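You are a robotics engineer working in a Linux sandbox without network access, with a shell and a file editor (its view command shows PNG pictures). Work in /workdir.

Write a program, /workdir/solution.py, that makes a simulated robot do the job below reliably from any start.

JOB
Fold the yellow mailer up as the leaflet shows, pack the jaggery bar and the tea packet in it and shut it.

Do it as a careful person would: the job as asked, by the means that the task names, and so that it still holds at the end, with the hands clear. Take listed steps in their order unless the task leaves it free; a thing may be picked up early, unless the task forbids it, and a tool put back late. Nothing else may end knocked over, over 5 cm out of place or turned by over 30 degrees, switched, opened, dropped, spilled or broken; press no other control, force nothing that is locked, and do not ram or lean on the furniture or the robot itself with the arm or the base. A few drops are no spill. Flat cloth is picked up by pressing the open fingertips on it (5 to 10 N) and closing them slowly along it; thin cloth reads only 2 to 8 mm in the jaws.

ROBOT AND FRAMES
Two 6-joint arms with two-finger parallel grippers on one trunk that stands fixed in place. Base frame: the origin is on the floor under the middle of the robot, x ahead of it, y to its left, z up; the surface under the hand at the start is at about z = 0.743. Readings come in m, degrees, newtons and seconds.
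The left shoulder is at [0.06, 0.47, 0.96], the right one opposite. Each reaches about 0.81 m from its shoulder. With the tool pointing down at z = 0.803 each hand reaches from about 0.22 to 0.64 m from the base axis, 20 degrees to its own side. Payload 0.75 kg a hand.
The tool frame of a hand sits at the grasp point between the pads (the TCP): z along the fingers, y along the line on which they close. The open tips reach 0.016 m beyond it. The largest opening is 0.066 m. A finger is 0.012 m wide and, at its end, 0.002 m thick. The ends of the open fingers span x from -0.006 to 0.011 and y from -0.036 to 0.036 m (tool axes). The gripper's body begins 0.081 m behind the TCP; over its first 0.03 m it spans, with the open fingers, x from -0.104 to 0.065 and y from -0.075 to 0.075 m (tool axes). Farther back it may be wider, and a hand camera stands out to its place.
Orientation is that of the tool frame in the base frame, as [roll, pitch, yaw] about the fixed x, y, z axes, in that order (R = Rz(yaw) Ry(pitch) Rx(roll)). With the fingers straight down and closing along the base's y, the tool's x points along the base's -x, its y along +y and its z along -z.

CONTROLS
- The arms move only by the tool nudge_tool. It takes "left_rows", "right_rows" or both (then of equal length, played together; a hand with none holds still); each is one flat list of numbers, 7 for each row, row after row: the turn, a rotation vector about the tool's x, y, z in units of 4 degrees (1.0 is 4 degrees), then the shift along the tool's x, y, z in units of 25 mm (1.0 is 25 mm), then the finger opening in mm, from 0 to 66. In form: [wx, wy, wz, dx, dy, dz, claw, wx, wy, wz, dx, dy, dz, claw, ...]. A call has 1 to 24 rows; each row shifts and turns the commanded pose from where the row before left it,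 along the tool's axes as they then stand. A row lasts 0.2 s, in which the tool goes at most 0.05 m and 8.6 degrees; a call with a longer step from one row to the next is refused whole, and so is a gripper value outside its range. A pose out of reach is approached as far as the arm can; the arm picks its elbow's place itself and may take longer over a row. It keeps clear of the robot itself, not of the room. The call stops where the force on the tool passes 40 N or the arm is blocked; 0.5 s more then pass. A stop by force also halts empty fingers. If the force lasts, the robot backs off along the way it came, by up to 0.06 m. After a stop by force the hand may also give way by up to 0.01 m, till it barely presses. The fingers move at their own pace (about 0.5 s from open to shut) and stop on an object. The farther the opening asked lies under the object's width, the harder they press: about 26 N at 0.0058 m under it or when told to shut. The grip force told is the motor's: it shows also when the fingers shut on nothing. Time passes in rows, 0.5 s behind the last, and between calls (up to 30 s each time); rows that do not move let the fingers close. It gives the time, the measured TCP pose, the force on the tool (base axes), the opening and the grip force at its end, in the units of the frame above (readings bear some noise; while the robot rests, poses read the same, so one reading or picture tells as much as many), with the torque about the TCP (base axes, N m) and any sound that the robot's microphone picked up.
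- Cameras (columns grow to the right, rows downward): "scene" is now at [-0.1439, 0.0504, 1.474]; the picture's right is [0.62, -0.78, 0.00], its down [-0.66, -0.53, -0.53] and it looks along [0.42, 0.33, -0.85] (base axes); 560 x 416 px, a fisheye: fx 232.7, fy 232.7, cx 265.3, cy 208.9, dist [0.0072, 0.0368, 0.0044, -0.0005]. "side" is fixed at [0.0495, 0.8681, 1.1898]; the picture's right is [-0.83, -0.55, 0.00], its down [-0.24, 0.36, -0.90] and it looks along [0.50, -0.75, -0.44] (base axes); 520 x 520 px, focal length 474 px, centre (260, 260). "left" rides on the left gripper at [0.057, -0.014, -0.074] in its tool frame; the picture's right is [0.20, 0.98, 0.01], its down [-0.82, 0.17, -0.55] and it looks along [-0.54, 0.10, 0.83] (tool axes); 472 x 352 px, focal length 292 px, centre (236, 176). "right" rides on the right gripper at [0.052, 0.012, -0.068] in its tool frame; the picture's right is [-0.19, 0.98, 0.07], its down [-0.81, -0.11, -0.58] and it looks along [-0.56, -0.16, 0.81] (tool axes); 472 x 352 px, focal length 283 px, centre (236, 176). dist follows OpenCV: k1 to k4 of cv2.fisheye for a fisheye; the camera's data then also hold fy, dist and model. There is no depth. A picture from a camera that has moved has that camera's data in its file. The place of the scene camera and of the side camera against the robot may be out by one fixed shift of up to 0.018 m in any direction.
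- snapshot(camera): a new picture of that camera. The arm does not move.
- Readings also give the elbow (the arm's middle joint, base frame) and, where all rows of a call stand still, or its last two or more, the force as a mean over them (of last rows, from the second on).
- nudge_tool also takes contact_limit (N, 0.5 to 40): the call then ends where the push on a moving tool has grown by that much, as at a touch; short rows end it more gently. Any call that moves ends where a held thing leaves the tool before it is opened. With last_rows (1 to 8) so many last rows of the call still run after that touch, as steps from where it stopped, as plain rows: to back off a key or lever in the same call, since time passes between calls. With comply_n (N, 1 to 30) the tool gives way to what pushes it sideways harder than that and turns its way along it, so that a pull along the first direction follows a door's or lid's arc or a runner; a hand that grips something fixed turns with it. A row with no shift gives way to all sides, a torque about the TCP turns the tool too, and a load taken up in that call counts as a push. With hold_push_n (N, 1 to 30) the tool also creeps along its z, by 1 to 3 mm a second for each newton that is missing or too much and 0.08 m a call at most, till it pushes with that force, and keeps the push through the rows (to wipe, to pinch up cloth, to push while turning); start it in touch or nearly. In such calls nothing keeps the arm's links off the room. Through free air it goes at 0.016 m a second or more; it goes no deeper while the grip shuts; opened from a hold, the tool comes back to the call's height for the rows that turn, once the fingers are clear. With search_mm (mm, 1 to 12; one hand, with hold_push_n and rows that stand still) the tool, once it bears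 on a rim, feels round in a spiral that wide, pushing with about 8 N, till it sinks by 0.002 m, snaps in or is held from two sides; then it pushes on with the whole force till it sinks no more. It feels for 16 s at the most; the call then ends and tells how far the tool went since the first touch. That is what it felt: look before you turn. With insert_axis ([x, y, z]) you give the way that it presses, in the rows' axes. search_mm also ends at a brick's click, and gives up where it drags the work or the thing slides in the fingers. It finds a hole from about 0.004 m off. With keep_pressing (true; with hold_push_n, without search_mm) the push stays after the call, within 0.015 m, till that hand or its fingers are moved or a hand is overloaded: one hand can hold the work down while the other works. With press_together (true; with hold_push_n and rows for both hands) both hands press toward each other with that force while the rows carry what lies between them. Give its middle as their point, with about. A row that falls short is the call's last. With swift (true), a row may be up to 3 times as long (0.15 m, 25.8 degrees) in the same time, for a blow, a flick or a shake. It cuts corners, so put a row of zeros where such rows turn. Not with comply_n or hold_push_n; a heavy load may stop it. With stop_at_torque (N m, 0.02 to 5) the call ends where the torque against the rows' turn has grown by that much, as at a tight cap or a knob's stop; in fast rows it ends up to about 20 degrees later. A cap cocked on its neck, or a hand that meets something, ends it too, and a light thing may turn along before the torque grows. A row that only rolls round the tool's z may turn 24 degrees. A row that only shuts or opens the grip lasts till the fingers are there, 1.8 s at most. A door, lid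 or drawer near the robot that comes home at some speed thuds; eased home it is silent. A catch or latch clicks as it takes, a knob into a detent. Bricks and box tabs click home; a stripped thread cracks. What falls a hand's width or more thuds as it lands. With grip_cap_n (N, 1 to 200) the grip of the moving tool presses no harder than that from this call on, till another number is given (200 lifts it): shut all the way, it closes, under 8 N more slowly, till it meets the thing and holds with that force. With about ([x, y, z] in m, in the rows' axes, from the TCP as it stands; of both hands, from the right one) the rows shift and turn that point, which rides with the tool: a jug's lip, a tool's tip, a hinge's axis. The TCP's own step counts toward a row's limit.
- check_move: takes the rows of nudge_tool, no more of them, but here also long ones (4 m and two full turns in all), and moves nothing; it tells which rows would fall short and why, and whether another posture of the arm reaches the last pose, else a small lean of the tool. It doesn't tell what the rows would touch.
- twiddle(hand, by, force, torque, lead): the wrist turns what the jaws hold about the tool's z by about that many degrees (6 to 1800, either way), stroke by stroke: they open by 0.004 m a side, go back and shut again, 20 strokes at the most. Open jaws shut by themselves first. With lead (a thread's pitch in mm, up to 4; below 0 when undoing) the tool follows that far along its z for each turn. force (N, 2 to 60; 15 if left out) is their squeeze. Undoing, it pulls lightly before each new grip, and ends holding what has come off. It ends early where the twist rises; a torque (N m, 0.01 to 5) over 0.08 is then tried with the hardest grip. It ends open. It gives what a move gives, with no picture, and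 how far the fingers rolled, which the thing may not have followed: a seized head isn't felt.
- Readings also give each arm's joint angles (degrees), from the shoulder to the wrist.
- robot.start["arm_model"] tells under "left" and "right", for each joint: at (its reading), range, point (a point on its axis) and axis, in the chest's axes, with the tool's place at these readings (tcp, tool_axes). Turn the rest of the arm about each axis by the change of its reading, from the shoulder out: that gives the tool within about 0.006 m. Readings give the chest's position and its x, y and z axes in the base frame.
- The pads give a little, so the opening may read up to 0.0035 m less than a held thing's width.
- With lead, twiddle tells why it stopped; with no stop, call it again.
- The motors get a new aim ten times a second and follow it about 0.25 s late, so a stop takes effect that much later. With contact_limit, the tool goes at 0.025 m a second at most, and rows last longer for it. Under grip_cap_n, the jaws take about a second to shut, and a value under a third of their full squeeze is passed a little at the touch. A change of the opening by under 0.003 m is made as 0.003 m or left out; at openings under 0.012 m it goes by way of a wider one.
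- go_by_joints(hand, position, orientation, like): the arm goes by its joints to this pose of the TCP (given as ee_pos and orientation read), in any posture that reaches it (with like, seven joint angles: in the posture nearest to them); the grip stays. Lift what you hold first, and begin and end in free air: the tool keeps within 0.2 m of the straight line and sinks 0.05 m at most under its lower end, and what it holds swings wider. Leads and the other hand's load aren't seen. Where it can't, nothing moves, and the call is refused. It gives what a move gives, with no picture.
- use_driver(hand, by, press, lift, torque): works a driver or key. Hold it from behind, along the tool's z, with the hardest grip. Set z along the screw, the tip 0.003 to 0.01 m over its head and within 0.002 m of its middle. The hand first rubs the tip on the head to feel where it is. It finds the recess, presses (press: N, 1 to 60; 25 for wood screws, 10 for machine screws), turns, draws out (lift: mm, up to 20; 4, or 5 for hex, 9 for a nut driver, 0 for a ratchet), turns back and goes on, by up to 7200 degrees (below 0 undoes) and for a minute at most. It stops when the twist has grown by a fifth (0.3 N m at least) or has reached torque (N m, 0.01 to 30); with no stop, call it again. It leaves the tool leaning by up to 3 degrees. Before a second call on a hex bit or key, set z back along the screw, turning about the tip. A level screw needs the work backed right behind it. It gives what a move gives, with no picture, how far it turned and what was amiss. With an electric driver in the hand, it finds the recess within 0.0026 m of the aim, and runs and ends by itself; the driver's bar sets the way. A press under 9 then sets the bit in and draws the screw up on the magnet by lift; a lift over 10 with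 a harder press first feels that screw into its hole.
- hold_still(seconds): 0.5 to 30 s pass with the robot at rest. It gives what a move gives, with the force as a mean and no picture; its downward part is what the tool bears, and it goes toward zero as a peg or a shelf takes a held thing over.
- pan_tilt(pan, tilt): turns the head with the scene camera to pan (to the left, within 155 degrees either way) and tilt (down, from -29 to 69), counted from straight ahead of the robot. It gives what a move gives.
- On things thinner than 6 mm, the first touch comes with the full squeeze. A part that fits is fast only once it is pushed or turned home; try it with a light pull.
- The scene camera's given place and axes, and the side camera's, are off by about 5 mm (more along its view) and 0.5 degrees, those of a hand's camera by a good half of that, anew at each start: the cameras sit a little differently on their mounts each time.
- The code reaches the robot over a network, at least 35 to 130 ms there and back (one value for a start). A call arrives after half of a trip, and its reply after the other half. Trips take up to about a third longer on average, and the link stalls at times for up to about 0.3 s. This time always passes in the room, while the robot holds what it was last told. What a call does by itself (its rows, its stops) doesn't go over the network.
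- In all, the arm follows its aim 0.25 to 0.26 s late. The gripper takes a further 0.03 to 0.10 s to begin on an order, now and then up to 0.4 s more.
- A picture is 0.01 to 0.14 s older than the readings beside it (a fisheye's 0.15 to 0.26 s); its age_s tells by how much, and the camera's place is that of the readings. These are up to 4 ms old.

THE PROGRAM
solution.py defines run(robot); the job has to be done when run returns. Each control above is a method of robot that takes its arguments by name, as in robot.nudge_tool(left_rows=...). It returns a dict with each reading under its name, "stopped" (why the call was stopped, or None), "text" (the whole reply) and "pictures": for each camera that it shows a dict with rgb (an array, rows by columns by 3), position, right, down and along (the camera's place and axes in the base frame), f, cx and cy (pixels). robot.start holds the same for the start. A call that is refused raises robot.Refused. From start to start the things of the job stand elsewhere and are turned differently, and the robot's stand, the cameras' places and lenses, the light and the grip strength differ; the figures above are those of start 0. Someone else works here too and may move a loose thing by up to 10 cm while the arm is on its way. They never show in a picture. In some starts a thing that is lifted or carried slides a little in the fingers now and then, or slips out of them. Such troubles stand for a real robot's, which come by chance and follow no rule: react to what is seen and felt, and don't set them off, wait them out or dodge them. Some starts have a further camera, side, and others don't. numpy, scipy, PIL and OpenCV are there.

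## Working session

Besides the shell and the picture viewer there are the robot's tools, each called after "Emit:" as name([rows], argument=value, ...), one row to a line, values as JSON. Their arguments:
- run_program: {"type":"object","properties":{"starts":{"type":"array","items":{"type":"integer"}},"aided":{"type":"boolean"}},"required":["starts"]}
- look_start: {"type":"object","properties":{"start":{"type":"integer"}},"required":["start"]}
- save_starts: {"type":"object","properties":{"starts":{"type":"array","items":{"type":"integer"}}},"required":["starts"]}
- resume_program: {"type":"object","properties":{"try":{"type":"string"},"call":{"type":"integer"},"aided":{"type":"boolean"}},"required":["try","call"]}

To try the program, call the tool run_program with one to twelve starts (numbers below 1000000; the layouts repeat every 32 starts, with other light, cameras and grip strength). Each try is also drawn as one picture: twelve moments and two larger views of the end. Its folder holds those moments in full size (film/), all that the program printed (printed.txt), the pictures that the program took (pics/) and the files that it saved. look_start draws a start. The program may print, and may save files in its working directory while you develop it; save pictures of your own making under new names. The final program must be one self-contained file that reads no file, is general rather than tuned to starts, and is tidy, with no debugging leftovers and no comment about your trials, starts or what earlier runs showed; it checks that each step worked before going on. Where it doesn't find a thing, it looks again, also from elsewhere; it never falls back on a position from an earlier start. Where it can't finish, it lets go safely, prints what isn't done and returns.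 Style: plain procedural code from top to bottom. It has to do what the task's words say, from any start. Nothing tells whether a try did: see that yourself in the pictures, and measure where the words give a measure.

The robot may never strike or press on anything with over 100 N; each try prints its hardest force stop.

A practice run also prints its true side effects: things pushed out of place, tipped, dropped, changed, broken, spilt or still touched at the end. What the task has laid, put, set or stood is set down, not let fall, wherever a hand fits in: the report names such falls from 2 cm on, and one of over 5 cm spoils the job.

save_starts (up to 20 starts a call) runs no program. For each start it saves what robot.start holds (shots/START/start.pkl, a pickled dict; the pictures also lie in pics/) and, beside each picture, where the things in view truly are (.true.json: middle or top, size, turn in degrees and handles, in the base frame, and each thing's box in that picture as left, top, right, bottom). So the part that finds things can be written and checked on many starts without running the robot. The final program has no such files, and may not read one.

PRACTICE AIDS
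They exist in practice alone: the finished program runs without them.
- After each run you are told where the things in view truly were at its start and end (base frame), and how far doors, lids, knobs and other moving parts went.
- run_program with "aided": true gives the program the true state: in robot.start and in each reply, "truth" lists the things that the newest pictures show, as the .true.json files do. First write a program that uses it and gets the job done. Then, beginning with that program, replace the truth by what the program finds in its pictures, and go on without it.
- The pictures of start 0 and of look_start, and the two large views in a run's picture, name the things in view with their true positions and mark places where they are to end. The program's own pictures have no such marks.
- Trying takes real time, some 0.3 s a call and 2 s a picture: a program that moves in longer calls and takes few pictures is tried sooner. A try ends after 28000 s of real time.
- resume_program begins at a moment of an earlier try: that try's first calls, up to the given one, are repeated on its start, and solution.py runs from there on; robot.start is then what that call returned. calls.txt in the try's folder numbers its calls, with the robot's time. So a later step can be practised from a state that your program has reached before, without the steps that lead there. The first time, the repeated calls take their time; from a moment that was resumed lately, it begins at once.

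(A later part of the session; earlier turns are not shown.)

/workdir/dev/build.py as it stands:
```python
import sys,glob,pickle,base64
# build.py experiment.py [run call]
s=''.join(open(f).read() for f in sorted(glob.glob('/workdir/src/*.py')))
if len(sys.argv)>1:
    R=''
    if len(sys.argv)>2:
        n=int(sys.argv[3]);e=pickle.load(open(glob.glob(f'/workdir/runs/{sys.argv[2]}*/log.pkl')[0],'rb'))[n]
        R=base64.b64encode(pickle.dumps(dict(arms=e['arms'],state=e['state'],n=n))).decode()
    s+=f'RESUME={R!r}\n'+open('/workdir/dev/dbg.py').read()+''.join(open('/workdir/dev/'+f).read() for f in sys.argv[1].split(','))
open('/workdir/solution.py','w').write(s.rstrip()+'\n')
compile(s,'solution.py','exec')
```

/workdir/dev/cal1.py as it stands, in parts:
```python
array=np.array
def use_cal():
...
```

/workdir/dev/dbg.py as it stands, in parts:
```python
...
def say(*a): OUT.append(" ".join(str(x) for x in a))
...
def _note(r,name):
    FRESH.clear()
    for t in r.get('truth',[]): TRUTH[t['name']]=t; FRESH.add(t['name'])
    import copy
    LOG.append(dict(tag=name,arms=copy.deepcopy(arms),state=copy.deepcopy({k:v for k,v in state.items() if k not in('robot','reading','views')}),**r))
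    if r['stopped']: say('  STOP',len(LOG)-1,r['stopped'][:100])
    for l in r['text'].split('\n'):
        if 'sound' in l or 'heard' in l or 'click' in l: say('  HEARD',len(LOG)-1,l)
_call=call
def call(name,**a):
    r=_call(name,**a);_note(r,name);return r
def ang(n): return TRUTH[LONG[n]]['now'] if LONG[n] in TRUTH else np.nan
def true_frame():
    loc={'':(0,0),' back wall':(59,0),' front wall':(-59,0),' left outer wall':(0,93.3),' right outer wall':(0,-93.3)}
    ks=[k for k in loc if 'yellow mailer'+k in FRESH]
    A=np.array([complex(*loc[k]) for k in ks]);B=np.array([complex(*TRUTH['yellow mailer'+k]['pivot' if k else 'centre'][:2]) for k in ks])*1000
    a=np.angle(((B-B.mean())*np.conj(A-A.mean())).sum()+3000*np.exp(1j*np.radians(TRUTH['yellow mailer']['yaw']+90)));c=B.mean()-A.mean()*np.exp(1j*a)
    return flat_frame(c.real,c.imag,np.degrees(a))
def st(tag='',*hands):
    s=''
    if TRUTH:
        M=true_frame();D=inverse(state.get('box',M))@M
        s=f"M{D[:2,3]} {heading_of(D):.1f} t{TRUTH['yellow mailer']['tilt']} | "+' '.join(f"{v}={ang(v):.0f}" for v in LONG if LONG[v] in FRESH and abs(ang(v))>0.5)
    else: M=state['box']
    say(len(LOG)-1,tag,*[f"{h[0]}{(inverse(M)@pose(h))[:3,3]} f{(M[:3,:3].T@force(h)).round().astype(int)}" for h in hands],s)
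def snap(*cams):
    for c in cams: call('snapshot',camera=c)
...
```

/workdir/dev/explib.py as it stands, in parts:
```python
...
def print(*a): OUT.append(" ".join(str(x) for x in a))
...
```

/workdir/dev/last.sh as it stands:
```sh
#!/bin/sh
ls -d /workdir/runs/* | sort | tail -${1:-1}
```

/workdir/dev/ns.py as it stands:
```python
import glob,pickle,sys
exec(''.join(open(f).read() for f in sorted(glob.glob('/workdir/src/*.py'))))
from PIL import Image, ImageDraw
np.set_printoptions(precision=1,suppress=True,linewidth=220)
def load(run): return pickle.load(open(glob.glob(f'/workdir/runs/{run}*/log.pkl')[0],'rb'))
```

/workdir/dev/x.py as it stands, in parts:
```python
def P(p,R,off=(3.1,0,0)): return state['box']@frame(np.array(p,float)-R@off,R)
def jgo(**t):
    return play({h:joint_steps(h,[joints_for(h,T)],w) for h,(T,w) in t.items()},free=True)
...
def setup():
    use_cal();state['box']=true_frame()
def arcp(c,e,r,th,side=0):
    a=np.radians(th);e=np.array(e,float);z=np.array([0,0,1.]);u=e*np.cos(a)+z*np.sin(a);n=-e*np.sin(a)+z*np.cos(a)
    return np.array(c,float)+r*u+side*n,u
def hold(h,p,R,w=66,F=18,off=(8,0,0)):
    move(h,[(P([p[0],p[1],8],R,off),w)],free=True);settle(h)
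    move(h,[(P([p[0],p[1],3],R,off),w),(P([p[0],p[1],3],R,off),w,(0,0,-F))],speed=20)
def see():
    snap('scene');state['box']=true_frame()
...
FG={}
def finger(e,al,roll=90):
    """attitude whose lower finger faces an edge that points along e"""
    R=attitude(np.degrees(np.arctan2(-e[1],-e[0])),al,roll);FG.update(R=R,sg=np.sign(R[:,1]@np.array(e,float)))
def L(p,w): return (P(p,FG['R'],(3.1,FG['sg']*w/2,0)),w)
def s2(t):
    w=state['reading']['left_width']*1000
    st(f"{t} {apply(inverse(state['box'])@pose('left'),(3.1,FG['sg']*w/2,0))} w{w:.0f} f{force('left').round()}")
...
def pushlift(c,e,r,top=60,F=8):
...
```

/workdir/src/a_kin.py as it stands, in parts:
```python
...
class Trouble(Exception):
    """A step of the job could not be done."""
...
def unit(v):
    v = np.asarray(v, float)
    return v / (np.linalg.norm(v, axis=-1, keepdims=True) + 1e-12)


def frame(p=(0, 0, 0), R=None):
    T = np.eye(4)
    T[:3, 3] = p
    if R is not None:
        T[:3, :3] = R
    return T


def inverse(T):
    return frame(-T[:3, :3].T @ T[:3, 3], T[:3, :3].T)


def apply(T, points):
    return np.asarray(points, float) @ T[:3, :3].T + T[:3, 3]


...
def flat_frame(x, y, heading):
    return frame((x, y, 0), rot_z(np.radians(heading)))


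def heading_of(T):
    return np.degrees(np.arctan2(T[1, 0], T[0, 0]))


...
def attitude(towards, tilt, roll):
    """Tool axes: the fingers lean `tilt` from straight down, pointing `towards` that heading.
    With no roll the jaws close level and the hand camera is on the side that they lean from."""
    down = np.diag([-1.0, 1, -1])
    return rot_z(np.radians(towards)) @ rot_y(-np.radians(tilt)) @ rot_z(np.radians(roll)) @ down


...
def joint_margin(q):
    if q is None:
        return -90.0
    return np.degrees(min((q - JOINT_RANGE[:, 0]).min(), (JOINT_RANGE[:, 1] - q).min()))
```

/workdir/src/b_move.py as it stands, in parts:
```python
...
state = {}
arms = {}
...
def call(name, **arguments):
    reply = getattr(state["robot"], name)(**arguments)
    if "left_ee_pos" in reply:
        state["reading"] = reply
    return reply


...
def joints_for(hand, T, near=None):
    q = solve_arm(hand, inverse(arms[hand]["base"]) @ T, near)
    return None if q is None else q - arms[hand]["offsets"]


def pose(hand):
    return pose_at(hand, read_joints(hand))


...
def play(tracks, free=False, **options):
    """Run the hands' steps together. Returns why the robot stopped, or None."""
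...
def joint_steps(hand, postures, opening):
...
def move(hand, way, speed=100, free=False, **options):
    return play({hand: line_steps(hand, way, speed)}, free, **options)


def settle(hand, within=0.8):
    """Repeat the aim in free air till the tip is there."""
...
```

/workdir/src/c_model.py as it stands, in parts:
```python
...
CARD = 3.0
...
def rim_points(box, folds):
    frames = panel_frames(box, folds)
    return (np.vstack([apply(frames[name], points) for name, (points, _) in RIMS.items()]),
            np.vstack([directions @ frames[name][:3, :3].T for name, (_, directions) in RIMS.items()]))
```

```bash
cd /workdir && cat $(dev/last.sh)/out.txt | sed 's/ t0 |//; s/ w[0-9]* f\[[^]]*\]//'
```

```text
9 drag 4 15 l[49.8 13.3  2.3] f[ 3 -8  0] M[ 8.9 10.6] -0.4 
17 drag 15 15 l[44.6  3.1  2.1] f[ 0 -9  8] M[ 9.  20.1] -0.5 
25 drag 4 60 l[54.4 15.4  2.4] f[ 3 -8  0] M[6.5 9. ] -0.3 
33 drag 25 40 l[43.5  1.6  2. ] f[ -1 -10  14] M[ 6.  18.6] -0.5 
41 side [ -0.8 229.8  -1. ] M[0. 0.] -0.0 
42 down [ -0.9 229.4  -0.2] M[0. 0.] -0.0 
43 shut [ -1.1 228.1   0. ] M[-0.2  0.2] -0.1 
44 piv5 [ -0.8 227.7   7.3] M[-0.2  0.2] -0.1 Li=7
45 piv15 [ -0.6 225.4  18.9] M[-0.2  0. ] -0.2 Lt=3 Li=14
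46 piv25 [ -0.4 221.3  28.4] M[-0.6  0.1] -0.2 Lt=4 Li=23
47 off [ -0.6 220.9  66.9] M[-0.4 -0.3] -0.2 Li=5
59 in [-114.    39.5    7.6] M[-0.9 -0.5] 0.0 
60 up32 [-105.6   39.8   40.1] M[-0.9 -0.5] 0.0 
61 up60 [-88.1  41.9  59. ] M[-0.9 -0.5] 0.0 
62 off [-98.4  39.9 106.8] M[-0.9 -0.5] 0.0 
76 in [  0.5 222.9   1.5] M[-4.2 -4.6] -0.4 Li=5
77 up40 [  2.3 210.5  44.3] M[-3.  -4.9] -0.7 Lo=8 Lt=11 Li=18
78 up80 [ -3.3 179.2  61.7] M[-3.  -4.9] -0.7 Lo=13 Lt=30 Li=24
79 off [ -3.5 189.  103.9] M[-3. -7.] -0.6 t11 | Lo=8 Lt=18 Li=14 Ro=4 Rt=7 Rfe=2 Rbe=2 Rw=1
82 push90 [ -0.8 164.3  46.8] M[-0.  2.] -0.1 Lt=10 Li=8 Rfe=1 Rbe=1 Rw=1
83 off [  0.1 203.2  82.3] M[-0.  2.] -0.1 Lt=10 Li=8 Rfe=1 Rbe=1 Rw=1
86 push130 [  0.8 135.6  38.4] M[-0.   0.1] -0.0 Lo=7 Lt=104 Li=21 Rfe=1 Rbe=1
87 off [ -0.6 171.  101.4] M[0. 0.] -0.0 Lt=51 Li=10 Rfe=1 Rbe=1 Rw=1
90 push160 [ -0.9 119.8  20.5] M[-0.   0.1] -0.0 Lt=138 Li=19 Rfe=1 Rbe=1
91 off [ -0.9 144.   98.3] M[0. 0.] -0.0 Lo=1 Lt=69 Li=10 Rfe=1 Rbe=1 Rw=1
100 in [ 85.6 143.   -0.6] M[ 0.9 -0.5] -0.5 Lo=1 Lt=69 Li=10 Rfe=1 Rbe=1
101 up32 [ 82.8 129.1  27.5] M[ 2.4 -1.3] -0.9 Lo=1 Lt=69 Li=10 Lbe=7 Rfe=1 Rbe=1
102 up60 [ 79.8 114.5  41.6] M[ 2.4 -1.3] -0.9 Lo=1 Lt=69 Li=10 Lbe=7 Rfe=1 Rbe=1
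103 off [ 79.3 122.1  79.8] M[ 2.4 -1.3] -0.9 Lo=1 Lt=69 Li=10 Lbe=7 Rfe=1 Rbe=1 Rw=1
105 30s [ 74.5 125.1  79.9] M[0. 0.] -0.0 Lo=1 Lt=69 Li=10 Lbe=7 Rfe=1 Rbe=1 Rw=1
```

```bash
cd /workdir
cat > dev/e3.py <<'EOF'
def main():
    setup()
    Rr=attitude(90,40,0)
    e=np.array((0,1.,0));finger(e,7,90)
    jgo(left=L([85,170,50],60),right=(P([0,-75,50],Rr),66))
    hold('right',(0,-75),Rr,F=25);see()
    c=(85,90,1.5);r=54.7
    pushlift(c,e,r);see()
    for top,wait,F in((90,0,0),(90,20,0),(90,0,0),(135,0,0),(135,20,0),(165,0,0),(178,0,10),(178,20,10)):
        a=ang('Lbe')
        if a<10: break
        if top>140: finger(e,20,90)
        move('left',[L(arcp(c,e,r+6,a-12)[0]+[0,0,40],60),L(arcp(c,e,r+6,a-12)[0],60),L(arcp(c,e,r-6,a-8)[0],50)])
        move('left',[(*L(arcp(c,e,q,t,-1.5)[0],50),(0,0,-F*(t==top))) for t,q in zip(np.linspace(a,top,10),np.linspace(r-6,r-18,10))],speed=60);s2(f'push{top}')
        if wait: call('hold_still',seconds=wait)
        move('left',[L(arcp(c,e,r-10,t,-1.5)[0],50) for t in np.linspace(top,top*.35,6)]+[L(arcp(c,e,r-10,top*.35)[0]+[0,20,45],50)]);s2('off')
        call('hold_still',seconds=10);s2('10s')
    for i in range(3): call('hold_still',seconds=30);s2('30s')
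    for back in(15,30,45):
        a=ang('Lbe');finger(e,0,90);Lc=lambda p:(P(p,FG['R']),0)
        move('left',[Lc(arcp(c,e,r+20,a+25)[0]),Lc(arcp(c,e,r-8,a+25)[0])]+[Lc(arcp(c,e,r-8,t,3)[0]) for t in np.linspace(a+20,a-back,6)]);s2('back')
        move('left',[Lc(arcp(c,e,r-8,a+20)[0]),Lc(arcp(c,e,r+20,a+20)[0])]);s2('off')
EOF
python3 dev/build.py cal1.py,x.py,e3.py; cat > dev/o.sh <<'EOF'
#!/bin/sh
cat $(/workdir/dev/last.sh)/out.txt | sed 's/ t0 |//; s/ w[0-9]* f\[[^]]*\]//; s/  */ /g'
EOF
chmod +x dev/o.sh
```

```text
(no output)
```

Emit:
run_program(starts=[1], aided=true)

```text
start 1: the program ran to its end; ended at 331 s after 64 calls; force stops 0; side effects: tea mailer is still touched; picture: runs/019_start1/film.png
truly, at the start (base frame, m): yellow mailer middle [0.332, -0.007, 0.744], turned -81.0 degrees; jaggery bar middle [0.347, -0.326, 0.756], turned -119.0 degrees; yellow mailer inside top [0.336, -0.007, 0.745], turned -81.0 degrees; tea packet middle [0.431, -0.342, 0.757], turned 80.0 degrees; yellow mailer back wall middle [0.423, 0.007, 0.744], turned to -0.0 degrees (shut 90.0, open 0.0); parcel tray middle [0.389, -0.334, 0.749], turned -100.0 degrees; yellow mailer left outer wall middle [0.313, 0.117, 0.744], turned to -0.0 degrees (shut 90.0, open 0.0); yellow mailer left back ear middle [0.404, 0.121, 0.744], turned to 0.0 degrees (shut 90.0, open 0.0); yellow mailer right inner wall middle [0.362, -0.202, 0.744], turned to 0.0 degrees (shut 90.0, open 0.0); yellow mailer front wall middle [0.242, -0.021, 0.744], turned to 0.0 degrees (shut 90.0, open 0.0); yellow mailer left wall top middle [0.308, 0.153, 0.744], turned to 0.0 degrees (shut 90.0, open 0.0); yellow mailer right wall top middle [0.357, -0.167,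 0.744], turned to 0.0 degrees (shut 90.0, open 0.0); yellow mailer left front ear middle [0.226, 0.094, 0.744], turned to -0.0 degrees (shut 90.0, open 0.0); yellow mailer lid middle [0.512, 0.02, 0.744], turned to -0.0 degrees (shut 90.0, open 0.0); yellow mailer right back ear middle [0.439, -0.109, 0.744], turned to 0.0 degrees (shut 90.0, open 0.0); yellow mailer right outer wall middle [0.351, -0.132, 0.744], turned to -0.0 degrees (shut 90.0, open 0.0)
truly, at the end (base frame, m): yellow mailer middle [0.336, -0.006, 0.744], turned -82.0 degrees; jaggery bar middle [0.347, -0.326, 0.756], turned -119.0 degrees; yellow mailer inside top [0.34, -0.006, 0.745], turned -82.0 degrees; tea packet middle [0.431, -0.342, 0.757], turned 80.0 degrees; yellow mailer right outer wall middle [0.353, -0.131, 0.744], turned to 0.0 degrees (shut 90.0, open 0.0); yellow mailer left back ear middle [0.413, 0.101, 0.769], turned to 74.6 degrees (shut 90.0, open 0.0); yellow mailer right wall top middle [0.357, -0.167, 0.744], turned to -0.0 degrees (shut 90.0, open 0.0); yellow mailer right back ear middle [0.441, -0.11, 0.744], turned to 0.0 degrees (shut 90.0, open 0.0); yellow mailer right front ear middle [0.262, -0.134, 0.744], turned to 0.0 degrees (shut 90.0, open 0.0); yellow mailer back wall middle [0.427, 0.006, 0.744], turned to -0.0 degrees (shut 90.0, open 0.0); yellow mailer right inner wall middle [0.362, -0.202, 0.744], turned to 0.0 degrees (shut 90.0, open 0.0); yellow mailer front wall middle [0.246, -0.019, 0.744], turned to 0.0 degrees (shut 90.0, open 0.0); yellow mailer left lid wing middle [0.502, 0.123, 0.744], turned to 0.1 degrees (shut 90.0, open 0.0); yellow mailer left outer wall middle [0.319, 0.118, 0.744], turned to -0.0 degrees (shut 90.0, open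 0.0); yellow mailer lid middle [0.516, 0.018, 0.744], turned to 0.0 degrees (shut 90.0, open 0.0); yellow mailer left wall top middle [0.315, 0.154, 0.744], turned to -0.0 degrees (shut 90.0, open 0.0)
truly, parts that move: yellow mailer back wall turns from 90 (shut) to 0 (open) degrees: -0 at the start, -0 to -0 on the way, -0 at the end; yellow mailer left outer wall turns from 90 (shut) to 0 (open) degrees: -0 at the start, -0 to -0 on the way, -0 at the end; yellow mailer left back ear turns from 90 (shut) to 0 (open) degrees: 0 at the start, 0 to 172 on the way, 74.6 at the end; yellow mailer right inner wall turns from 90 (shut) to 0 (open) degrees: 0 at the start, 0 to 0 on the way, 0 at the end; yellow mailer front wall turns from 90 (shut) to 0 (open) degrees: 0 at the start, 0 to 0 on the way, 0 at the end; yellow mailer left wall top turns from 90 (shut) to 0 (open) degrees: 0 at the start, 0 to 0 on the way, -0 at the end; yellow mailer right wall top turns from 90 (shut) to 0 (open) degrees: 0 at the start, 0 to 0 on the way, -0 at the end; yellow mailer left front ear turns from 90 (shut) to 0 (open) degrees: -0 at the start, -0 to -0 on the way, -0 at the end
```

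```bash
cd /workdir && dev/o.sh | sed 's/\[.*\] [-0-9.]*//'
```

```text
16 in  
17 up32  Lbe=30
18 up60  Lbe=12
19 off  Lbe=12
22 push90  Lbe=88
23 off  Lbe=43
24 10s  Lbe=43
26 push90  Lbe=88
28 off  Lbe=51
29 10s  Lbe=51
31 push90  Lbe=88
32 off  Lbe=51
33 10s  Lbe=51
35 push135  Lbe=130
36 off  Lbe=66
37 10s  Lbe=66
39 push135  Lbe=131
41 off  Lbe=78
42 10s  Lbe=78
44 push165  Lbe=159
45 off  Lbe=85
46 10s  Lbe=85
48 push178  Lbe=172
49 off  Lbe=92
50 10s  Lbe=92
52 push178  Lbe=172
54 off  Lbe=104
55 10s  Lbe=104
56 30s  Lbe=104
57 30s  Lbe=104
58 30s  Lbe=104
59 back  Lbe=88
60 off  Lbe=87
61 back  Lbe=60
62 off  Lbe=84
63 back  Lbe=42
64 off  Lbe=75
```

```bash
cd /workdir
cat > dev/lay.py <<'EOF'
from ns import *
import json
def truth(s):
    tr={}
    for c in('scene','left','right','side'):
        try:
            d=json.load(open(f'/workdir/shots/{s}/pics/000_{c}.true.json'))
            for t in (d if isinstance(d,list) else d['things']): tr[t['name']]=t
        except FileNotFoundError: pass
    return tr
if __name__=='__main__':
  P=rim_points(np.eye(4),{})[0][::4]
  for s in range(32):
    tr=truth(s);m=tr['yellow mailer'];t=tr['parcel tray'];n=tr.get('napkin')
    T=flat_frame(t['centre'][0]*1000,t['centre'][1]*1000,t['yaw']);hs=np.array(t['size'][:2])*500
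    o=[]
    for x,h in((340,0),(400,0),(400,-15),(400,20)):
        for y in range(400,-10,-10):
            Q=apply(inverse(T)@flat_frame(x,y,h),P)[:,:2]
            if np.linalg.norm(np.maximum(np.abs(Q)-hs,0),axis=1).min()<15: break
        o.append(y+10)
    print(s,(np.array(m['centre'][:2])*1000).astype(int),int(m['yaw']+90),'tray',T[:2,3].astype(int),int(t['yaw']),o,n and (np.array(n['centre'][:2])*1000).astype(int))
EOF
cd dev; python3 lay.py
```

```text
Traceback (most recent call last):
  File "/workdir/dev/lay.py", line 14, in <module>
    tr=truth(s);m=tr['yellow mailer'];t=tr['parcel tray'];n=tr.get('napkin')
                                        ~~^^^^^^^^^^^^^^^
KeyError: 'parcel tray'
```

```bash
cd /workdir/dev; sed -i "s/t=tr\['parcel tray'\];n=tr.get('napkin')/n=tr.get('napkin');a,b=[np.array(tr[k]['centre']) for k in('tea packet','jaggery bar')];t=tr.get('parcel tray',dict(centre=(a+b)\/2,size=[.127,.191],yaw=90+np.degrees(np.arctan2(*(a-b)[1::-1]))))/" lay.py; python3 lay.py | paste - - 
```

```text
0 [395 279] 9 tray [512 -55] -88 [170, 260, 220, 260] None	1 [332  -7] 9 tray [ 389 -334] -100 [10, 10, 10, 10] None
2 [277 146] 17 tray [ 366 -238] -175 [110, 120, 120, 120] [ 510 -440]	3 [333  62] -5 tray [ 355 -272] 71 [70, 50, 50, 20] None
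4 [384 119] 33 tray [ 405 -219] -77 [100, 110, 100, 110] None	5 [358  86] 32 tray [ 522 -248] 79 [10, 80, 20, 80] None
6 [334 124] 17 tray [ 411 -199] -59 [120, 150, 120, 150] None	7 [369 219] 42 tray [ 310 -227] -12 [130, 120, 120, 70] None
8 [330 269] -14 tray [422 -81] 128 [230, 270, 230, 270] None	9 [402 292] -6 tray [458 -72] -59 [210, 250, 220, 250] None
10 [293 203] -13 tray [ 344 -155] -11 [210, 200, 200, 190] None	11 [337 105] -19 tray [ 420 -249] 22 [90, 110, 100, 110] None
12 [370 143] 3 tray [ 440 -239] -95 [80, 80, 80, 80] None	13 [283  37] -5 tray [ 335 -323] 30 [40, 40, 40, 10] [ 472 -560]
14 [312 184] -9 tray [ 367 -233] -28 [130, 130, 130, 90] None	15 [371 241] -2 tray [ 454 -250] 135 [40, 100, 50, 110] None
16 [286  27] 28 tray [ 350 -348] -24 [20, 10, 10, 10] None	17 [356  93] 11 tray [ 403 -309] 168 [50, 50, 50, 40] None
18 [366 247] 1 tray [ 359 -202] -10 [150, 140, 140, 130] None	19 [310 192] 32 tray [ 350 -170] 83 [150, 140, 140, 130] None
20 [344  24] -5 tray [ 395 -356] 179 [10, 10, 10, 10] None	21 [335 229] 0 tray [ 448 -166] 239 [180, 190, 190, 170] None
22 [326  49] 8 tray [ 327 -312] 150 [50, 30, 40, 10] None	23 [321 220] 20 tray [ 395 -193] 139 [160, 170, 160, 160] None
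24 [450 142] 47 tray [ 439 -218] 144 [90, 160, 100, 150] None	25 [357 295] 8 tray [ 428 -176] 177 [170, 170, 170, 170] None
26 [382 149] 15 tray [ 482 -216] 239 [80, 130, 90, 140] None	27 [336  82] 2 tray [ 507 -273] -77 [10, 30, 20, 30] None
28 [326 162] 54 tray [ 533 -123] 220 [150, 180, 180, 210] None	29 [282 -10] 42 tray [ 408 -327] -89 [10, 10, 10, 10] None
30 [314 167] -19 tray [ 423 -187] 20 [160, 180, 160, 180] None	31 [294 151] -14 tray [ 353 -197] -151 [160, 160, 150, 100] None
```

```bash
cd /workdir
cat > src/e_ops.py <<'EOF'
# ---------------------------------------------------------------- handling the mailer

UP = np.array([0.0, 0, 1])
PAD_MIDDLE = 3.1


def axes(pointing, closing):
    z = unit(pointing)
    x = unit(np.cross(closing, z))
    return np.column_stack([x, np.cross(z, x), z])


def at(point, R, y=0.0):
    """The pose that puts the fingers' end, or the place y along the jaws' line, at a point of the mailer's frame."""
    return state["box"] @ frame(np.asarray(point, float) - R @ [PAD_MIDDLE, y, 0], R)


def along(vector):
    return state["box"][:3, :3] @ np.asarray(vector, float)


def width(hand):
    return state["reading"][hand + "_width"] * 1000


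def raised(T, height):
    return frame((0, 0, height)) @ T


def backed(T, distance):
    return T @ frame((0, 0, -distance))


def travel(hand, poses, opening):
    postures, q = [], arms[hand]["q"]
    for T in poses:
        q = joints_for(hand, T, q * [1, 1, 1, 0, 1, 0])
        if joint_margin(q) < 0:
            raise Trouble("a pose is out of the %s arm's reach" % hand)
        postures.append(q)
    return play({hand: joint_steps(hand, postures, opening)}, free=True)


def grip(hand, opening, cap=200, push=(0, 0, 0)):
    arms[hand]["opening"] = opening
    return move(hand, [(arms[hand]["goal"], opening, push)], grip_cap_n=cap)


def pin(hand, point, R, press=25):
    """Hold the mailer down with shut fingers."""
    T = at(point, R)
    T = raised(T, 5 * abs(R[2, 0]) + 1.5 * abs(R[2, 1]))
    travel(hand, [raised(T, 80)], 0)
    move(hand, [(raised(T, 6), 0)], free=True)
    settle(hand, 2)
    move(hand, [(T, 0), (T, 0, -press * UP)], speed=20)


def withdraw(hand, distance=90):
    move(hand, [(raised(arms[hand]["goal"], 15), arms[hand]["opening"]),
                (backed(raised(arms[hand]["goal"], 30), distance), arms[hand]["opening"])], free=True)


def pry(hand, crease, outward, depth, angle, flip):
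    """Tip a flat panel up: one finger bears down at the crease, the other squeezes the edge and swings it."""
    crease, outward = np.array([*crease, CARD]), np.array([*outward, 0.0])
    heel = crease + outward * (depth + 3.5 - 66)

    def swung(a, height=0, jaw=31):
        c, s = np.cos(np.radians(a)), np.sin(np.radians(a))
        R = axes(outward * s - UP * c, flip * (outward * c + UP * s))
        return at(heel + UP * height, R, -flip * jaw)

    travel(hand, [swung(-3, 90, 33)], 66)
    move(hand, [(swung(-3, 6, 33), 66)], free=True)
    settle(hand)
    move(hand, [(swung(-3, 0, 33), 66, -12 * UP)], speed=10)
    grip(hand, 0, 5, -12 * UP)
    st('pry', hand); say(width(hand))
    move(hand, [(swung(a), 0, -12 * UP) for a in np.linspace(0, angle, 12)])
    st('pried', hand); say(width(hand))
    grip(hand, 66)
    move(hand, [(backed(raised(swung(angle), 5), 25), 66), (backed(raised(swung(angle / 2), 70), 40), 66)], free=True)


EOF
cat > dev/x.py <<'EOF'
def see():
    snap('scene');state['box']=true_frame()
def setup():
    use_cal();state['box']=true_frame()
def arcp(c,e,r,th,side=0):
    a=np.radians(th);e=np.array(e,float);z=np.array([0,0,1.]);u=e*np.cos(a)+z*np.sin(a);n=-e*np.sin(a)+z*np.cos(a)
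    return np.array(c,float)+r*u+side*n
def drag(goal,p=(30,20,3)):
    R=attitude(0,0,0)
    travel('left',[raised(at(p,R),50)],66)
    for i in range(3):
        see();d=goal[:3,3]-state['box'][:3,3]
        say('drag',d,heading_of(inverse(goal)@state['box']))
        if np.linalg.norm(d)<8: break
        move('left',[(raised(at(p,R),6),66)],free=True);settle('left')
        move('left',[(at(p,R),66,-5*UP)],speed=15)
        state['box']=goal;f=unit(d)*6-5*UP
        move('left',[(arms['left']['goal'],66,f),(at(p,R),66,f)],speed=25)
        move('left',[(raised(at(p,R),30),66)],free=True)
EOF
cat > dev/e3.py <<'EOF'
def main():
    setup()
    travel('right',[frame((330,-150,200),attitude(50,30,0))],0)
    drag(flat_frame(390,170,0));see()
    pry('left',(-59,40),(-1,0),64.3,55,-1);snap('side');see();st('F')
    pin('right',(35,-65,3),attitude(70,45,0));st('pin','right')
    c=(-59,40,1.5);e=(-1,0,0)
    def A(p,al,w=50):
        R=attitude(0,al,-90);return (at(p,R,np.sign(-R[0,1])*w/2),w)
    for top,wait in((130,0),(130,10),(130,30),(130,90),(130,180)):
        a=ang('F');p=arcp(c,e,64.3,a,-1.5)
        travel('left',[A(p+[-5,0,50],10)[0]],50)
        move('left',[A(p+[-5,0,-12],10)],free=True)
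        move('left',[A(arcp(c,e,q,t,-1.5),10) for t,q in zip(np.linspace(a-10,top,14),np.maximum(np.linspace(60,20,14),48))],speed=50);st(f'push{top}','left')
        for i in range(wait//10): call('hold_still',seconds=10)
        move('left',[A(arcp(c,e,54,t,-1.5),10) for t in(top-15,top-30,top-50,top-65)]+[A(arcp(c,e,54,top-65)+[0,0,45],10)]);st('off')
    withdraw('right');see()
    pry('left',(59,107),(1,0),61,58,1);snap('side');see();st('B')
EOF
python3 dev/build.py cal1.py,x.py,e3.py
```

```text
(no output)
```

Emit:
run_program(starts=[1], aided=true)

```text
start 1: the program ran to its end; ended at 453 s after 104 calls; force stops 7, the hardest at 51 N; side effects: tea mailer right side is still touched; tea mailer left side is still touched; picture: runs/020_start1/film.png
truly, at the start (base frame, m): yellow mailer middle [0.332, -0.007, 0.744], turned -81.0 degrees; jaggery bar middle [0.347, -0.326, 0.756], turned -119.0 degrees; yellow mailer inside top [0.336, -0.007, 0.745], turned -81.0 degrees; tea packet middle [0.431, -0.342, 0.757], turned 80.0 degrees; yellow mailer back wall middle [0.423, 0.007, 0.744], turned to -0.0 degrees (shut 90.0, open 0.0); parcel tray middle [0.389, -0.334, 0.749], turned -100.0 degrees; yellow mailer left outer wall middle [0.313, 0.117, 0.744], turned to -0.0 degrees (shut 90.0, open 0.0); yellow mailer left back ear middle [0.404, 0.121, 0.744], turned to 0.0 degrees (shut 90.0, open 0.0); yellow mailer right inner wall middle [0.362, -0.202, 0.744], turned to 0.0 degrees (shut 90.0, open 0.0); yellow mailer front wall middle [0.242, -0.021, 0.744], turned to 0.0 degrees (shut 90.0, open 0.0); yellow mailer left wall top middle [0.308, 0.153, 0.744], turned to 0.0 degrees (shut 90.0, open 0.0); yellow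 mailer right wall top middle [0.357, -0.167, 0.744], turned to 0.0 degrees (shut 90.0, open 0.0); yellow mailer left front ear middle [0.226, 0.094, 0.744], turned to -0.0 degrees (shut 90.0, open 0.0); yellow mailer lid middle [0.512, 0.02, 0.744], turned to -0.0 degrees (shut 90.0, open 0.0); yellow mailer right back ear middle [0.439, -0.109, 0.744], turned to 0.0 degrees (shut 90.0, open 0.0); yellow mailer right outer wall middle [0.351, -0.132, 0.744], turned to -0.0 degrees (shut 90.0, open 0.0)
truly, at the end (base frame, m): yellow mailer middle [0.374, 0.163, 0.858], turned -91.0 degrees; jaggery bar middle [0.347, -0.326, 0.756], turned -119.0 degrees; yellow mailer inside top [0.378, 0.163, 0.858], turned -91.0 degrees; tea packet middle [0.431, -0.342, 0.757], turned 80.0 degrees; yellow mailer right outer wall middle [0.372, 0.038, 0.845], turned to 0.0 degrees (shut 90.0, open 0.0); yellow mailer right wall top middle [0.372, 0.002, 0.842], turned to 0.0 degrees (shut 90.0, open 0.0); yellow mailer left back ear middle [0.459, 0.281, 0.836], turned to 0.0 degrees (shut 90.0, open 0.0); yellow mailer right back ear middle [0.456, 0.05, 0.813], turned to 0.0 degrees (shut 90.0, open 0.0); yellow mailer right inner wall middle [0.371, -0.033, 0.838], turned to 0.0 degrees (shut 90.0, open 0.0); yellow mailer left outer wall middle [0.374, 0.289, 0.867], turned to -6.1 degrees (shut 90.0, open 0.0); yellow mailer left wall top middle [0.374, 0.324, 0.867], turned to 0.1 degrees (shut 90.0, open 0.0); yellow mailer back wall middle [0.459, 0.165, 0.824], turned to 0.2 degrees (shut 90.0, open 0.0); yellow mailer right front ear middle [0.289, 0.045, 0.88], turned to 0.0 degrees (shut 90.0, open 0.0); yellow mailer left inner wall middle [0.373, 0.36, 0.867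], turned to 0.0 degrees (shut 90.0, open 0.0); yellow mailer left lid wing middle [0.545, 0.273, 0.802], turned to 0.0 degrees (shut 90.0, open 0.0); yellow mailer right lid wing middle [0.542, 0.062, 0.781], turned to 0.1 degrees (shut 90.0, open 0.0)
truly, parts that move: yellow mailer back wall turns from 90 (shut) to 0 (open) degrees: -0 at the start, -0 to 0.2 on the way, 0.2 at the end; yellow mailer left outer wall turns from 90 (shut) to 0 (open) degrees: -0 at the start, -6.1 to -0 on the way, -6.1 at the end; yellow mailer left back ear turns from 90 (shut) to 0 (open) degrees: 0 at the start, 0 to 0 on the way, 0 at the end; yellow mailer right inner wall turns from 90 (shut) to 0 (open) degrees: 0 at the start, 0 to 0 on the way, 0 at the end; yellow mailer front wall turns from 90 (shut) to 0 (open) degrees: 0 at the start, 0 to 0 on the way, 0 at the end; yellow mailer left wall top turns from 90 (shut) to 0 (open) degrees: 0 at the start, 0 to 0.1 on the way, 0.1 at the end; yellow mailer right wall top turns from 90 (shut) to 0 (open) degrees: 0 at the start, 0 to 0 on the way, 0 at the end; yellow mailer left front ear turns from 90 (shut) to 0 (open) degrees: -0 at the start, -0 to -0 on the way, 0 at the end
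```

```bash
cd /workdir && dev/o.sh
```

```text
drag [ 57.8 177.2 0. ] 8.685048220808723
drag [ 5. 22.8 0. ] 2.5124662690747286
drag [-0.2 3.6 0. ] 2.199827336521864
26 pry l[-96. 40. -0.2] f[-2 2 21] M[-0.2 0. ] -0.2 
64.8
27 pried l[-74.8 38.6 12.6] f[-5 3 2] M[-3.4 -0.3] -0.1 
19.8
31 F M[0. 0.] 0.0 
38 pin r[ 34.5 -64.1 9.1] f[ 5 7 12] M[-0. -0.4] -0.1 
 STOP 40 stopped in row 4 (left hand): the force on the tool passed its limit at 49 N (the readings are from 
41 push130 l[-14.2 40.3 43.6] f[-3 3 1] M[ 5.8 -0.8] -1.1 
42 off M[ 5.8 -0.8] -1.1 
 STOP 44 stopped in row 4 (left hand): the force on the tool passed its limit at 46 N (the readings are from 
 STOP 45 stopped in row 3 (left hand): the force on the tool passed its limit at 46 N (the readings are from 
45 push130 l[-107.7 33.6 3. ] f[ 2 -2 0] M[ 5.8 -0.8] -1.1 
47 off M[ 5.8 -0.8] -1.1 
 STOP 49 stopped in row 4 (left hand): the force on the tool passed its limit at 49 N (the readings are from 
 STOP 50 stopped in row 3 (left hand): the force on the tool passed its limit at 45 N (the readings are from 
50 push130 l[-109.4 35.6 3.2] f[0 0 0] M[ 5.8 -0.8] -1.1 
54 off M[ 5.8 -0.8] -1.1 
 STOP 56 stopped in row 4 (left hand): the force on the tool passed its limit at 48 N (the readings are from 
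57 push130 l[-14.4 40.3 44.1] f[-3 3 2] M[ 5.8 -0.8] -1.1 
67 off M[ 5.8 -0.8] -1.1 
 STOP 69 stopped in row 4 (left hand): the force on the tool passed its limit at 51 N (the readings are from 
70 push130 l[-14.3 39.7 45.6] f[-4 4 1] M[ 5.8 -0.8] -1.1 
89 off M[ 5.8 -0.8] -1.1 
99 pry l[ 91.1 104.6 0.8] f[ 2 -1 13] M[0. 0.1] -0.1 
58.5
100 pried l[ 60.3 105.3 9.2] f[ 3 -2 8] M[1.3 2.4] -0.3 
0.0
104 B M[0. 0.] 0.0 t22 | Lo=-6
```

```bash
cd /workdir && python3 - <<'EOF'
s=open('src/e_ops.py').read()
s=s[:s.index('def pry(')]+'''def pry(hand, crease, outward, depth, angle, flip, cap=8, press=24):
    """Tip a flat panel up: one finger bears down at the crease, the other squeezes the edge and swings it."""
    outward = np.array([*outward, 0.0])
    edge = np.array([*crease, 0]) + outward * depth

    def swung(a):
        c, s = np.cos(np.radians(a)), np.sin(np.radians(a))
        return axes(outward * s - UP * c, flip * (outward * c + UP * s))

    def by_edge(gap, height):
        return at(edge + outward * gap + UP * height, swung(-7), flip * 33)

    travel(hand, [by_edge(3.5, 90)], 66)
    move(hand, [(by_edge(3.5, 5), 66)], free=True)
    settle(hand)
    move(hand, [(by_edge(3.5, 1), 66), (by_edge(-2, 0), 66, along(-3 * outward) - 2 * UP)], speed=8)
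    st('nudged', hand)
    toe = apply(inverse(state["box"]) @ pose(hand), (PAD_MIDDLE, flip * 33, 0))
    heel = toe - 66 * outward + CARD * UP
    move(hand, [(at(heel, swung(-2.5), -flip * 33), 66, -6 * UP)])
    move(hand, [(at(heel, swung(-2.5), -flip * 33), 66, -press * UP)])
    grip(hand, 0, cap, -press * UP)
    st(f'pry w{width(hand):.1f}', hand)
    for part in (np.arange(-2, 6, 1.0), np.arange(6, 25, 2.5), np.arange(25, angle + 1, 2.5)):
        if move(hand, [(at(heel, swung(a), -flip * 32), 0, -press * UP) for a in part]): break
        st(f'pried w{width(hand):.1f}', hand)
        if width(hand) < 40: break
    grip(hand, 66, push=-6 * UP)
    T = arms[hand]["goal"]
    move(hand, [(T, 66), (backed(T, 12), 66), (raised(backed(T, 40), 60), 66)], free=True)


'''
open('src/e_ops.py','w').write(s)
s=open('dev/dbg.py').read()
s=s.replace("r=_call(name,**a);_note(r,name);return r","r=_call(name,**a);_note(r,name)\n    if r['stopped'] and ('force' in r['stopped'] or 'blocked' in r['stopped']): raise RuntimeError('guard')\n    return r")
s=s.replace("[-900:]","[-350:]")
open('dev/dbg.py','w').write(s)
EOF
grep -n snapshot runs/020_start1/calls.txt | head -5; sed -n 17,26p runs/020_start1/calls.txt | cut -c1-100; python3 - <<'EOF'
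import pickle
L=pickle.load(open('/workdir/runs/020_start1/log.pkl','rb'))
print([(i,r['tag'][:4]) for i,r in enumerate(L[:28])])
EOF
```

```text
3:3 5.2 s snapshot
9:9 17.3 s snapshot
17:17 24.7 s snapshot
18:18 24.8 s snapshot
30:30 46.5 s snapshot
17 24.7 s snapshot
18 24.8 s snapshot
19 28.2 s nudge_tool
20 29.8 s nudge_tool
21 30.6 s nudge_tool
22 31.4 s nudge_tool
23 32.2 s nudge_tool
24 33.0 s nudge_tool
25 34.2 s nudge_tool
26 39.8 s nudge_tool
[(0, 'star'), (1, 'nudg'), (2, 'nudg'), (3, 'snap'), (4, 'nudg'), (5, 'nudg'), (6, 'nudg'), (7, 'nudg'), (8, 'nudg'), (9, 'snap'), (10, 'nudg'), (11, 'nudg'), (12, 'nudg'), (13, 'nudg'), (14, 'nudg'), (15, 'nudg'), (16, 'nudg'), (17, 'snap'), (18, 'snap'), (19, 'nudg'), (20, 'nudg'), (21, 'nudg'), (22, 'nudg'), (23, 'nudg'), (24, 'nudg'), (25, 'nudg'), (26, 'nudg'), (27, 'nudg')]
```

```bash
cd /workdir && cat > dev/e3.py <<'EOF'
def main():
    see()
    pry('left',(0,165.1),(0,1),63.2,40,-1);see();st('Li')
    pry('left',(0,-165.1),(0,-1),63.2,40,1) if 0 else None
    pry('left',(-59,40),(-1,0),64.3,55,-1);snap('side');see();st('F')
    pry('left',(59,107),(1,0),61,58,1);snap('side');see();st('B')
    pry('right',(0,-165.1),(0,-1),63.2,30,-1);see();st('Ri')
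    if ang('F')<12: return
    pin('right',(35,-65,3),attitude(70,45,0));st('pin','right')
    c=(-59,40,1.5);e=(-1,0,0)
    def A(p,al,w=50):
        R=attitude(0,al,-90);return (at(p,R,np.sign(-R[0,1])*w/2),w)
    for top,wait in((130,0),(130,10),(130,30),(130,90),(130,180)):
        a=ang('F');p=arcp(c,e,64.3,a,-1.5)
        travel('left',[A(p+[-5,0,50],10)[0]],50)
        move('left',[A(p+[-5,0,-10],10)],free=True)
        move('left',[A(arcp(c,e,q,t,-1.5),10) for t,q in zip(np.linspace(a-8,top,14),np.maximum(np.linspace(60,20,14),48))],speed=50);st(f'push{top}','left')
        for i in range(wait//10): call('hold_still',seconds=10)
        move('left',[A(arcp(c,e,54,t,-1.5),10) for t in(top-15,top-30,top-50,top-65)]+[A(arcp(c,e,54,top-65)+[0,0,45],10)]);st('off')
EOF
sed -i "s/(0,1),63.2,40,-1/(0,1),63.2,40,1/" dev/e3.py
python3 dev/build.py cal1.py,x.py,e3.py 020 16
```

```text
(no output)
```

Emit:
resume_program(try="020_start1", call=16, aided=true)

```text
start 1: the program ran to its end; ended at 48 s after 14 calls; force stops 1, the hardest at 40 N; side effects: tea mailer left roll is still touched; tea mailer left inner is still touched; picture: runs/021_start1/film.png
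truly, at the start (base frame, m): yellow mailer middle [0.332, -0.007, 0.744], turned -81.0 degrees; jaggery bar middle [0.347, -0.326, 0.756], turned -119.0 degrees; yellow mailer inside top [0.336, -0.007, 0.745], turned -81.0 degrees; tea packet middle [0.431, -0.342, 0.757], turned 80.0 degrees; yellow mailer back wall middle [0.423, 0.007, 0.744], turned to -0.0 degrees (shut 90.0, open 0.0); parcel tray middle [0.389, -0.334, 0.749], turned -100.0 degrees; yellow mailer left outer wall middle [0.313, 0.117, 0.744], turned to -0.0 degrees (shut 90.0, open 0.0); yellow mailer left back ear middle [0.404, 0.121, 0.744], turned to 0.0 degrees (shut 90.0, open 0.0); yellow mailer right inner wall middle [0.362, -0.202, 0.744], turned to 0.0 degrees (shut 90.0, open 0.0); yellow mailer front wall middle [0.242, -0.021, 0.744], turned to 0.0 degrees (shut 90.0, open 0.0); yellow mailer left wall top middle [0.308, 0.153, 0.744], turned to 0.0 degrees (shut 90.0, open 0.0); yellow mailer right wall top middle [0.357, -0.167, 0.744], turned to 0.0 degrees (shut 90.0, open 0.0); yellow mailer left front ear middle [0.226, 0.094, 0.744], turned to -0.0 degrees (shut 90.0, open 0.0); yellow mailer lid middle [0.512, 0.02, 0.744], turned to -0.0 degrees (shut 90.0, open 0.0); yellow mailer right back ear middle [0.439, -0.109, 0.744], turned to 0.0 degrees (shut 90.0, open 0.0); yellow mailer right outer wall middle [0.351, -0.132, 0.744], turned to -0.0 degrees (shut 90.0, open 0.0)
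truly, at the end (base frame, m): yellow mailer middle [0.39, 0.166, 0.744], turned -88.0 degrees; jaggery bar middle [0.347, -0.326, 0.756], turned -119.0 degrees; yellow mailer inside top [0.394, 0.166, 0.745], turned -88.0 degrees; tea packet middle [0.431, -0.342, 0.757], turned 80.0 degrees; yellow mailer left inner wall middle [0.384, 0.357, 0.762], turned to 33.5 degrees (shut 90.0, open 0.0); yellow mailer left wall top middle [0.385, 0.328, 0.744], turned to 1.6 degrees (shut 90.0, open 0.0); yellow mailer left outer wall middle [0.386, 0.292, 0.744], turned to -0.0 degrees (shut 90.0, open 0.0); yellow mailer left back ear middle [0.477, 0.285, 0.744], turned to 0.0 degrees (shut 90.0, open 0.0); yellow mailer left front ear middle [0.296, 0.279, 0.744], turned to 0.0 degrees (shut 90.0, open 0.0); yellow mailer left lid wing middle [0.569, 0.278, 0.744], turned to 0.0 degrees (shut 90.0, open 0.0); yellow mailer back wall middle [0.482, 0.169, 0.744], turned to -0.0 degrees (shut 90.0, open 0.0); yellow mailer front wall middle [0.299, 0.163, 0.744], turned to 0.0 degrees (shut 90.0, open 0.0); yellow mailer right inner wall middle [0.396, -0.031, 0.744], turned to -0.0 degrees (shut 90.0, open 0.0); yellow mailer lid middle [0.572, 0.172, 0.744], turned to 0.0 degrees (shut 90.0, open 0.0); yellow mailer right wall top middle [0.395, 0.004, 0.744], turned to -0.0 degrees (shut 90.0, open 0.0); parcel tray middle [0.389, -0.334, 0.749], turned -100.0 degrees
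truly, parts that move: yellow mailer back wall turns from 90 (shut) to 0 (open) degrees: -0 at the start, -0 to -0 on the way, -0 at the end; yellow mailer left outer wall turns from 90 (shut) to 0 (open) degrees: -0 at the start, -0.1 to -0 on the way, -0 at the end; yellow mailer left back ear turns from 90 (shut) to 0 (open) degrees: 0 at the start, 0 to 0 on the way, 0 at the end; yellow mailer right inner wall turns from 90 (shut) to 0 (open) degrees: 0 at the start, 0 to 0 on the way, -0 at the end; yellow mailer front wall turns from 90 (shut) to 0 (open) degrees: 0 at the start, 0 to 0 on the way, 0 at the end; yellow mailer left wall top turns from 90 (shut) to 0 (open) degrees: 0 at the start, 0 to 1.6 on the way, 1.6 at the end; yellow mailer right wall top turns from 90 (shut) to 0 (open) degrees: 0 at the start, 0 to 0 on the way, -0 at the end; yellow mailer left front ear turns from 90 (shut) to 0 (open) degrees: -0 at the start, -0 to -0 on the way, 0 at the end
```

```bash
cd /workdir && dev/o.sh
```

```text
24 nudged l[ 2.2 196.2 3.2] f[-5 5 9] M[-0.1 0. ] -0.1 
27 pry w64.2 l[ 1.8 195.6 0.1] f[ 3 -2 26] M[-0.1 0.3] -0.1 
28 pried w63.9 l[ 1.8 195.2 4.4] f[ 0 1 21] M[-0.1 0.3] -0.1 Li=7
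29 pried w63.3 l[ 1.8 192.3 14.3] f[-10 6 30] M[-0.1 0.3] -0.1 Lt=2 Li=25
 STOP 30 stopped in row 6 (left hand): the force on the tool passed its limit at 40 N (the readings are from 
.py", line 245, in play
 reply = call("nudge_tool", **rows, **options)
 File "solution.py", line 501, in call
 if r['stopped'] and ('force' in r['stopped'] or 'blocked' in r['stopped']): raise RuntimeError('guard')
 ^^^^^^^^^^^^^^^^^^^^^^^^^^^
RuntimeError: guard
```

```bash
cd /workdir && sed -i 's/cap=8, press=24/cap=6, press=15/' src/e_ops.py && python3 dev/build.py cal1.py,x.py,e3.py 020 16
```

```text
(no output)
```

Emit:
resume_program(try="020_start1", call=16, aided=true)

```text
start 1: the program ran to its end; ended at 101 s after 49 calls; force stops 0; side effects: none; picture: runs/022_start1/film.png
truly, at the start (base frame, m): yellow mailer middle [0.332, -0.007, 0.744], turned -81.0 degrees; jaggery bar middle [0.347, -0.326, 0.756], turned -119.0 degrees; yellow mailer inside top [0.336, -0.007, 0.745], turned -81.0 degrees; tea packet middle [0.431, -0.342, 0.757], turned 80.0 degrees; yellow mailer back wall middle [0.423, 0.007, 0.744], turned to -0.0 degrees (shut 90.0, open 0.0); parcel tray middle [0.389, -0.334, 0.749], turned -100.0 degrees; yellow mailer left outer wall middle [0.313, 0.117, 0.744], turned to -0.0 degrees (shut 90.0, open 0.0); yellow mailer left back ear middle [0.404, 0.121, 0.744], turned to 0.0 degrees (shut 90.0, open 0.0); yellow mailer right inner wall middle [0.362, -0.202, 0.744], turned to 0.0 degrees (shut 90.0, open 0.0); yellow mailer front wall middle [0.242, -0.021, 0.744], turned to 0.0 degrees (shut 90.0, open 0.0); yellow mailer left wall top middle [0.308, 0.153, 0.744], turned to 0.0 degrees (shut 90.0, open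 0.0); yellow mailer right wall top middle [0.357, -0.167, 0.744], turned to 0.0 degrees (shut 90.0, open 0.0); yellow mailer left front ear middle [0.226, 0.094, 0.744], turned to -0.0 degrees (shut 90.0, open 0.0); yellow mailer lid middle [0.512, 0.02, 0.744], turned to -0.0 degrees (shut 90.0, open 0.0); yellow mailer right back ear middle [0.439, -0.109, 0.744], turned to 0.0 degrees (shut 90.0, open 0.0); yellow mailer right outer wall middle [0.351, -0.132, 0.744], turned to -0.0 degrees (shut 90.0, open 0.0)
truly, at the end (base frame, m): yellow mailer middle [0.477, 0.202, 0.744], turned -83.0 degrees; jaggery bar middle [0.347, -0.326, 0.756], turned -119.0 degrees; yellow mailer inside top [0.481, 0.202, 0.745], turned -83.0 degrees; tea packet middle [0.431, -0.342, 0.757], turned 80.0 degrees; yellow mailer left outer wall middle [0.462, 0.327, 0.744], turned to 0.0 degrees (shut 90.0, open 0.0); yellow mailer left back ear middle [0.552, 0.328, 0.744], turned to 0.0 degrees (shut 90.0, open 0.0); yellow mailer back wall middle [0.568, 0.213, 0.744], turned to 0.0 degrees (shut 90.0, open 0.0); yellow mailer left wall top middle [0.457, 0.363, 0.744], turned to -0.2 degrees (shut 90.0, open 0.0); yellow mailer left inner wall middle [0.453, 0.396, 0.752], turned to 15.9 degrees (shut 90.0, open 0.0); yellow mailer left front ear middle [0.374, 0.306, 0.749], turned to -0.3 degrees (shut 90.0, open 0.0); yellow mailer front wall middle [0.387, 0.191, 0.749], turned to 9.0 degrees (shut 90.0, open 0.0); yellow mailer left lid wing middle [0.645, 0.33, 0.744], turned to 0.0 degrees (shut 90.0, open 0.0); yellow mailer lid middle [0.657, 0.224, 0.744], turned to -0.0 degrees (shut 90.0, open 0.0); yellow mailer right back ear middle [0.581, 0.098, 0.744], turned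 to 0.0 degrees (shut 90.0, open 0.0); yellow mailer right outer wall middle [0.493, 0.077, 0.744], turned to -0.0 degrees (shut 90.0, open 0.0); yellow mailer right front ear middle [0.402, 0.076, 0.749], turned to -0.3 degrees (shut 90.0, open 0.0)
truly, parts that move: yellow mailer back wall turns from 90 (shut) to 0 (open) degrees: -0 at the start, -0 to 1.8 on the way, 0 at the end; yellow mailer left outer wall turns from 90 (shut) to 0 (open) degrees: -0 at the start, -0.1 to 0.1 on the way, 0 at the end; yellow mailer left back ear turns from 90 (shut) to 0 (open) degrees: 0 at the start, 0 to 0 on the way, 0 at the end; yellow mailer right inner wall turns from 90 (shut) to 0 (open) degrees: 0 at the start, 0 to 0 on the way, 0 at the end; yellow mailer front wall turns from 90 (shut) to 0 (open) degrees: 0 at the start, 0 to 25.2 on the way, 9 at the end; yellow mailer left wall top turns from 90 (shut) to 0 (open) degrees: 0 at the start, -0.2 to 3.6 on the way, -0.2 at the end; yellow mailer right wall top turns from 90 (shut) to 0 (open) degrees: 0 at the start, 0 to 0 on the way, 0 at the end; yellow mailer left front ear turns from 90 (shut) to 0 (open) degrees: -0 at the start, -0.3 to -0 on the way, -0.3 at the end
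```

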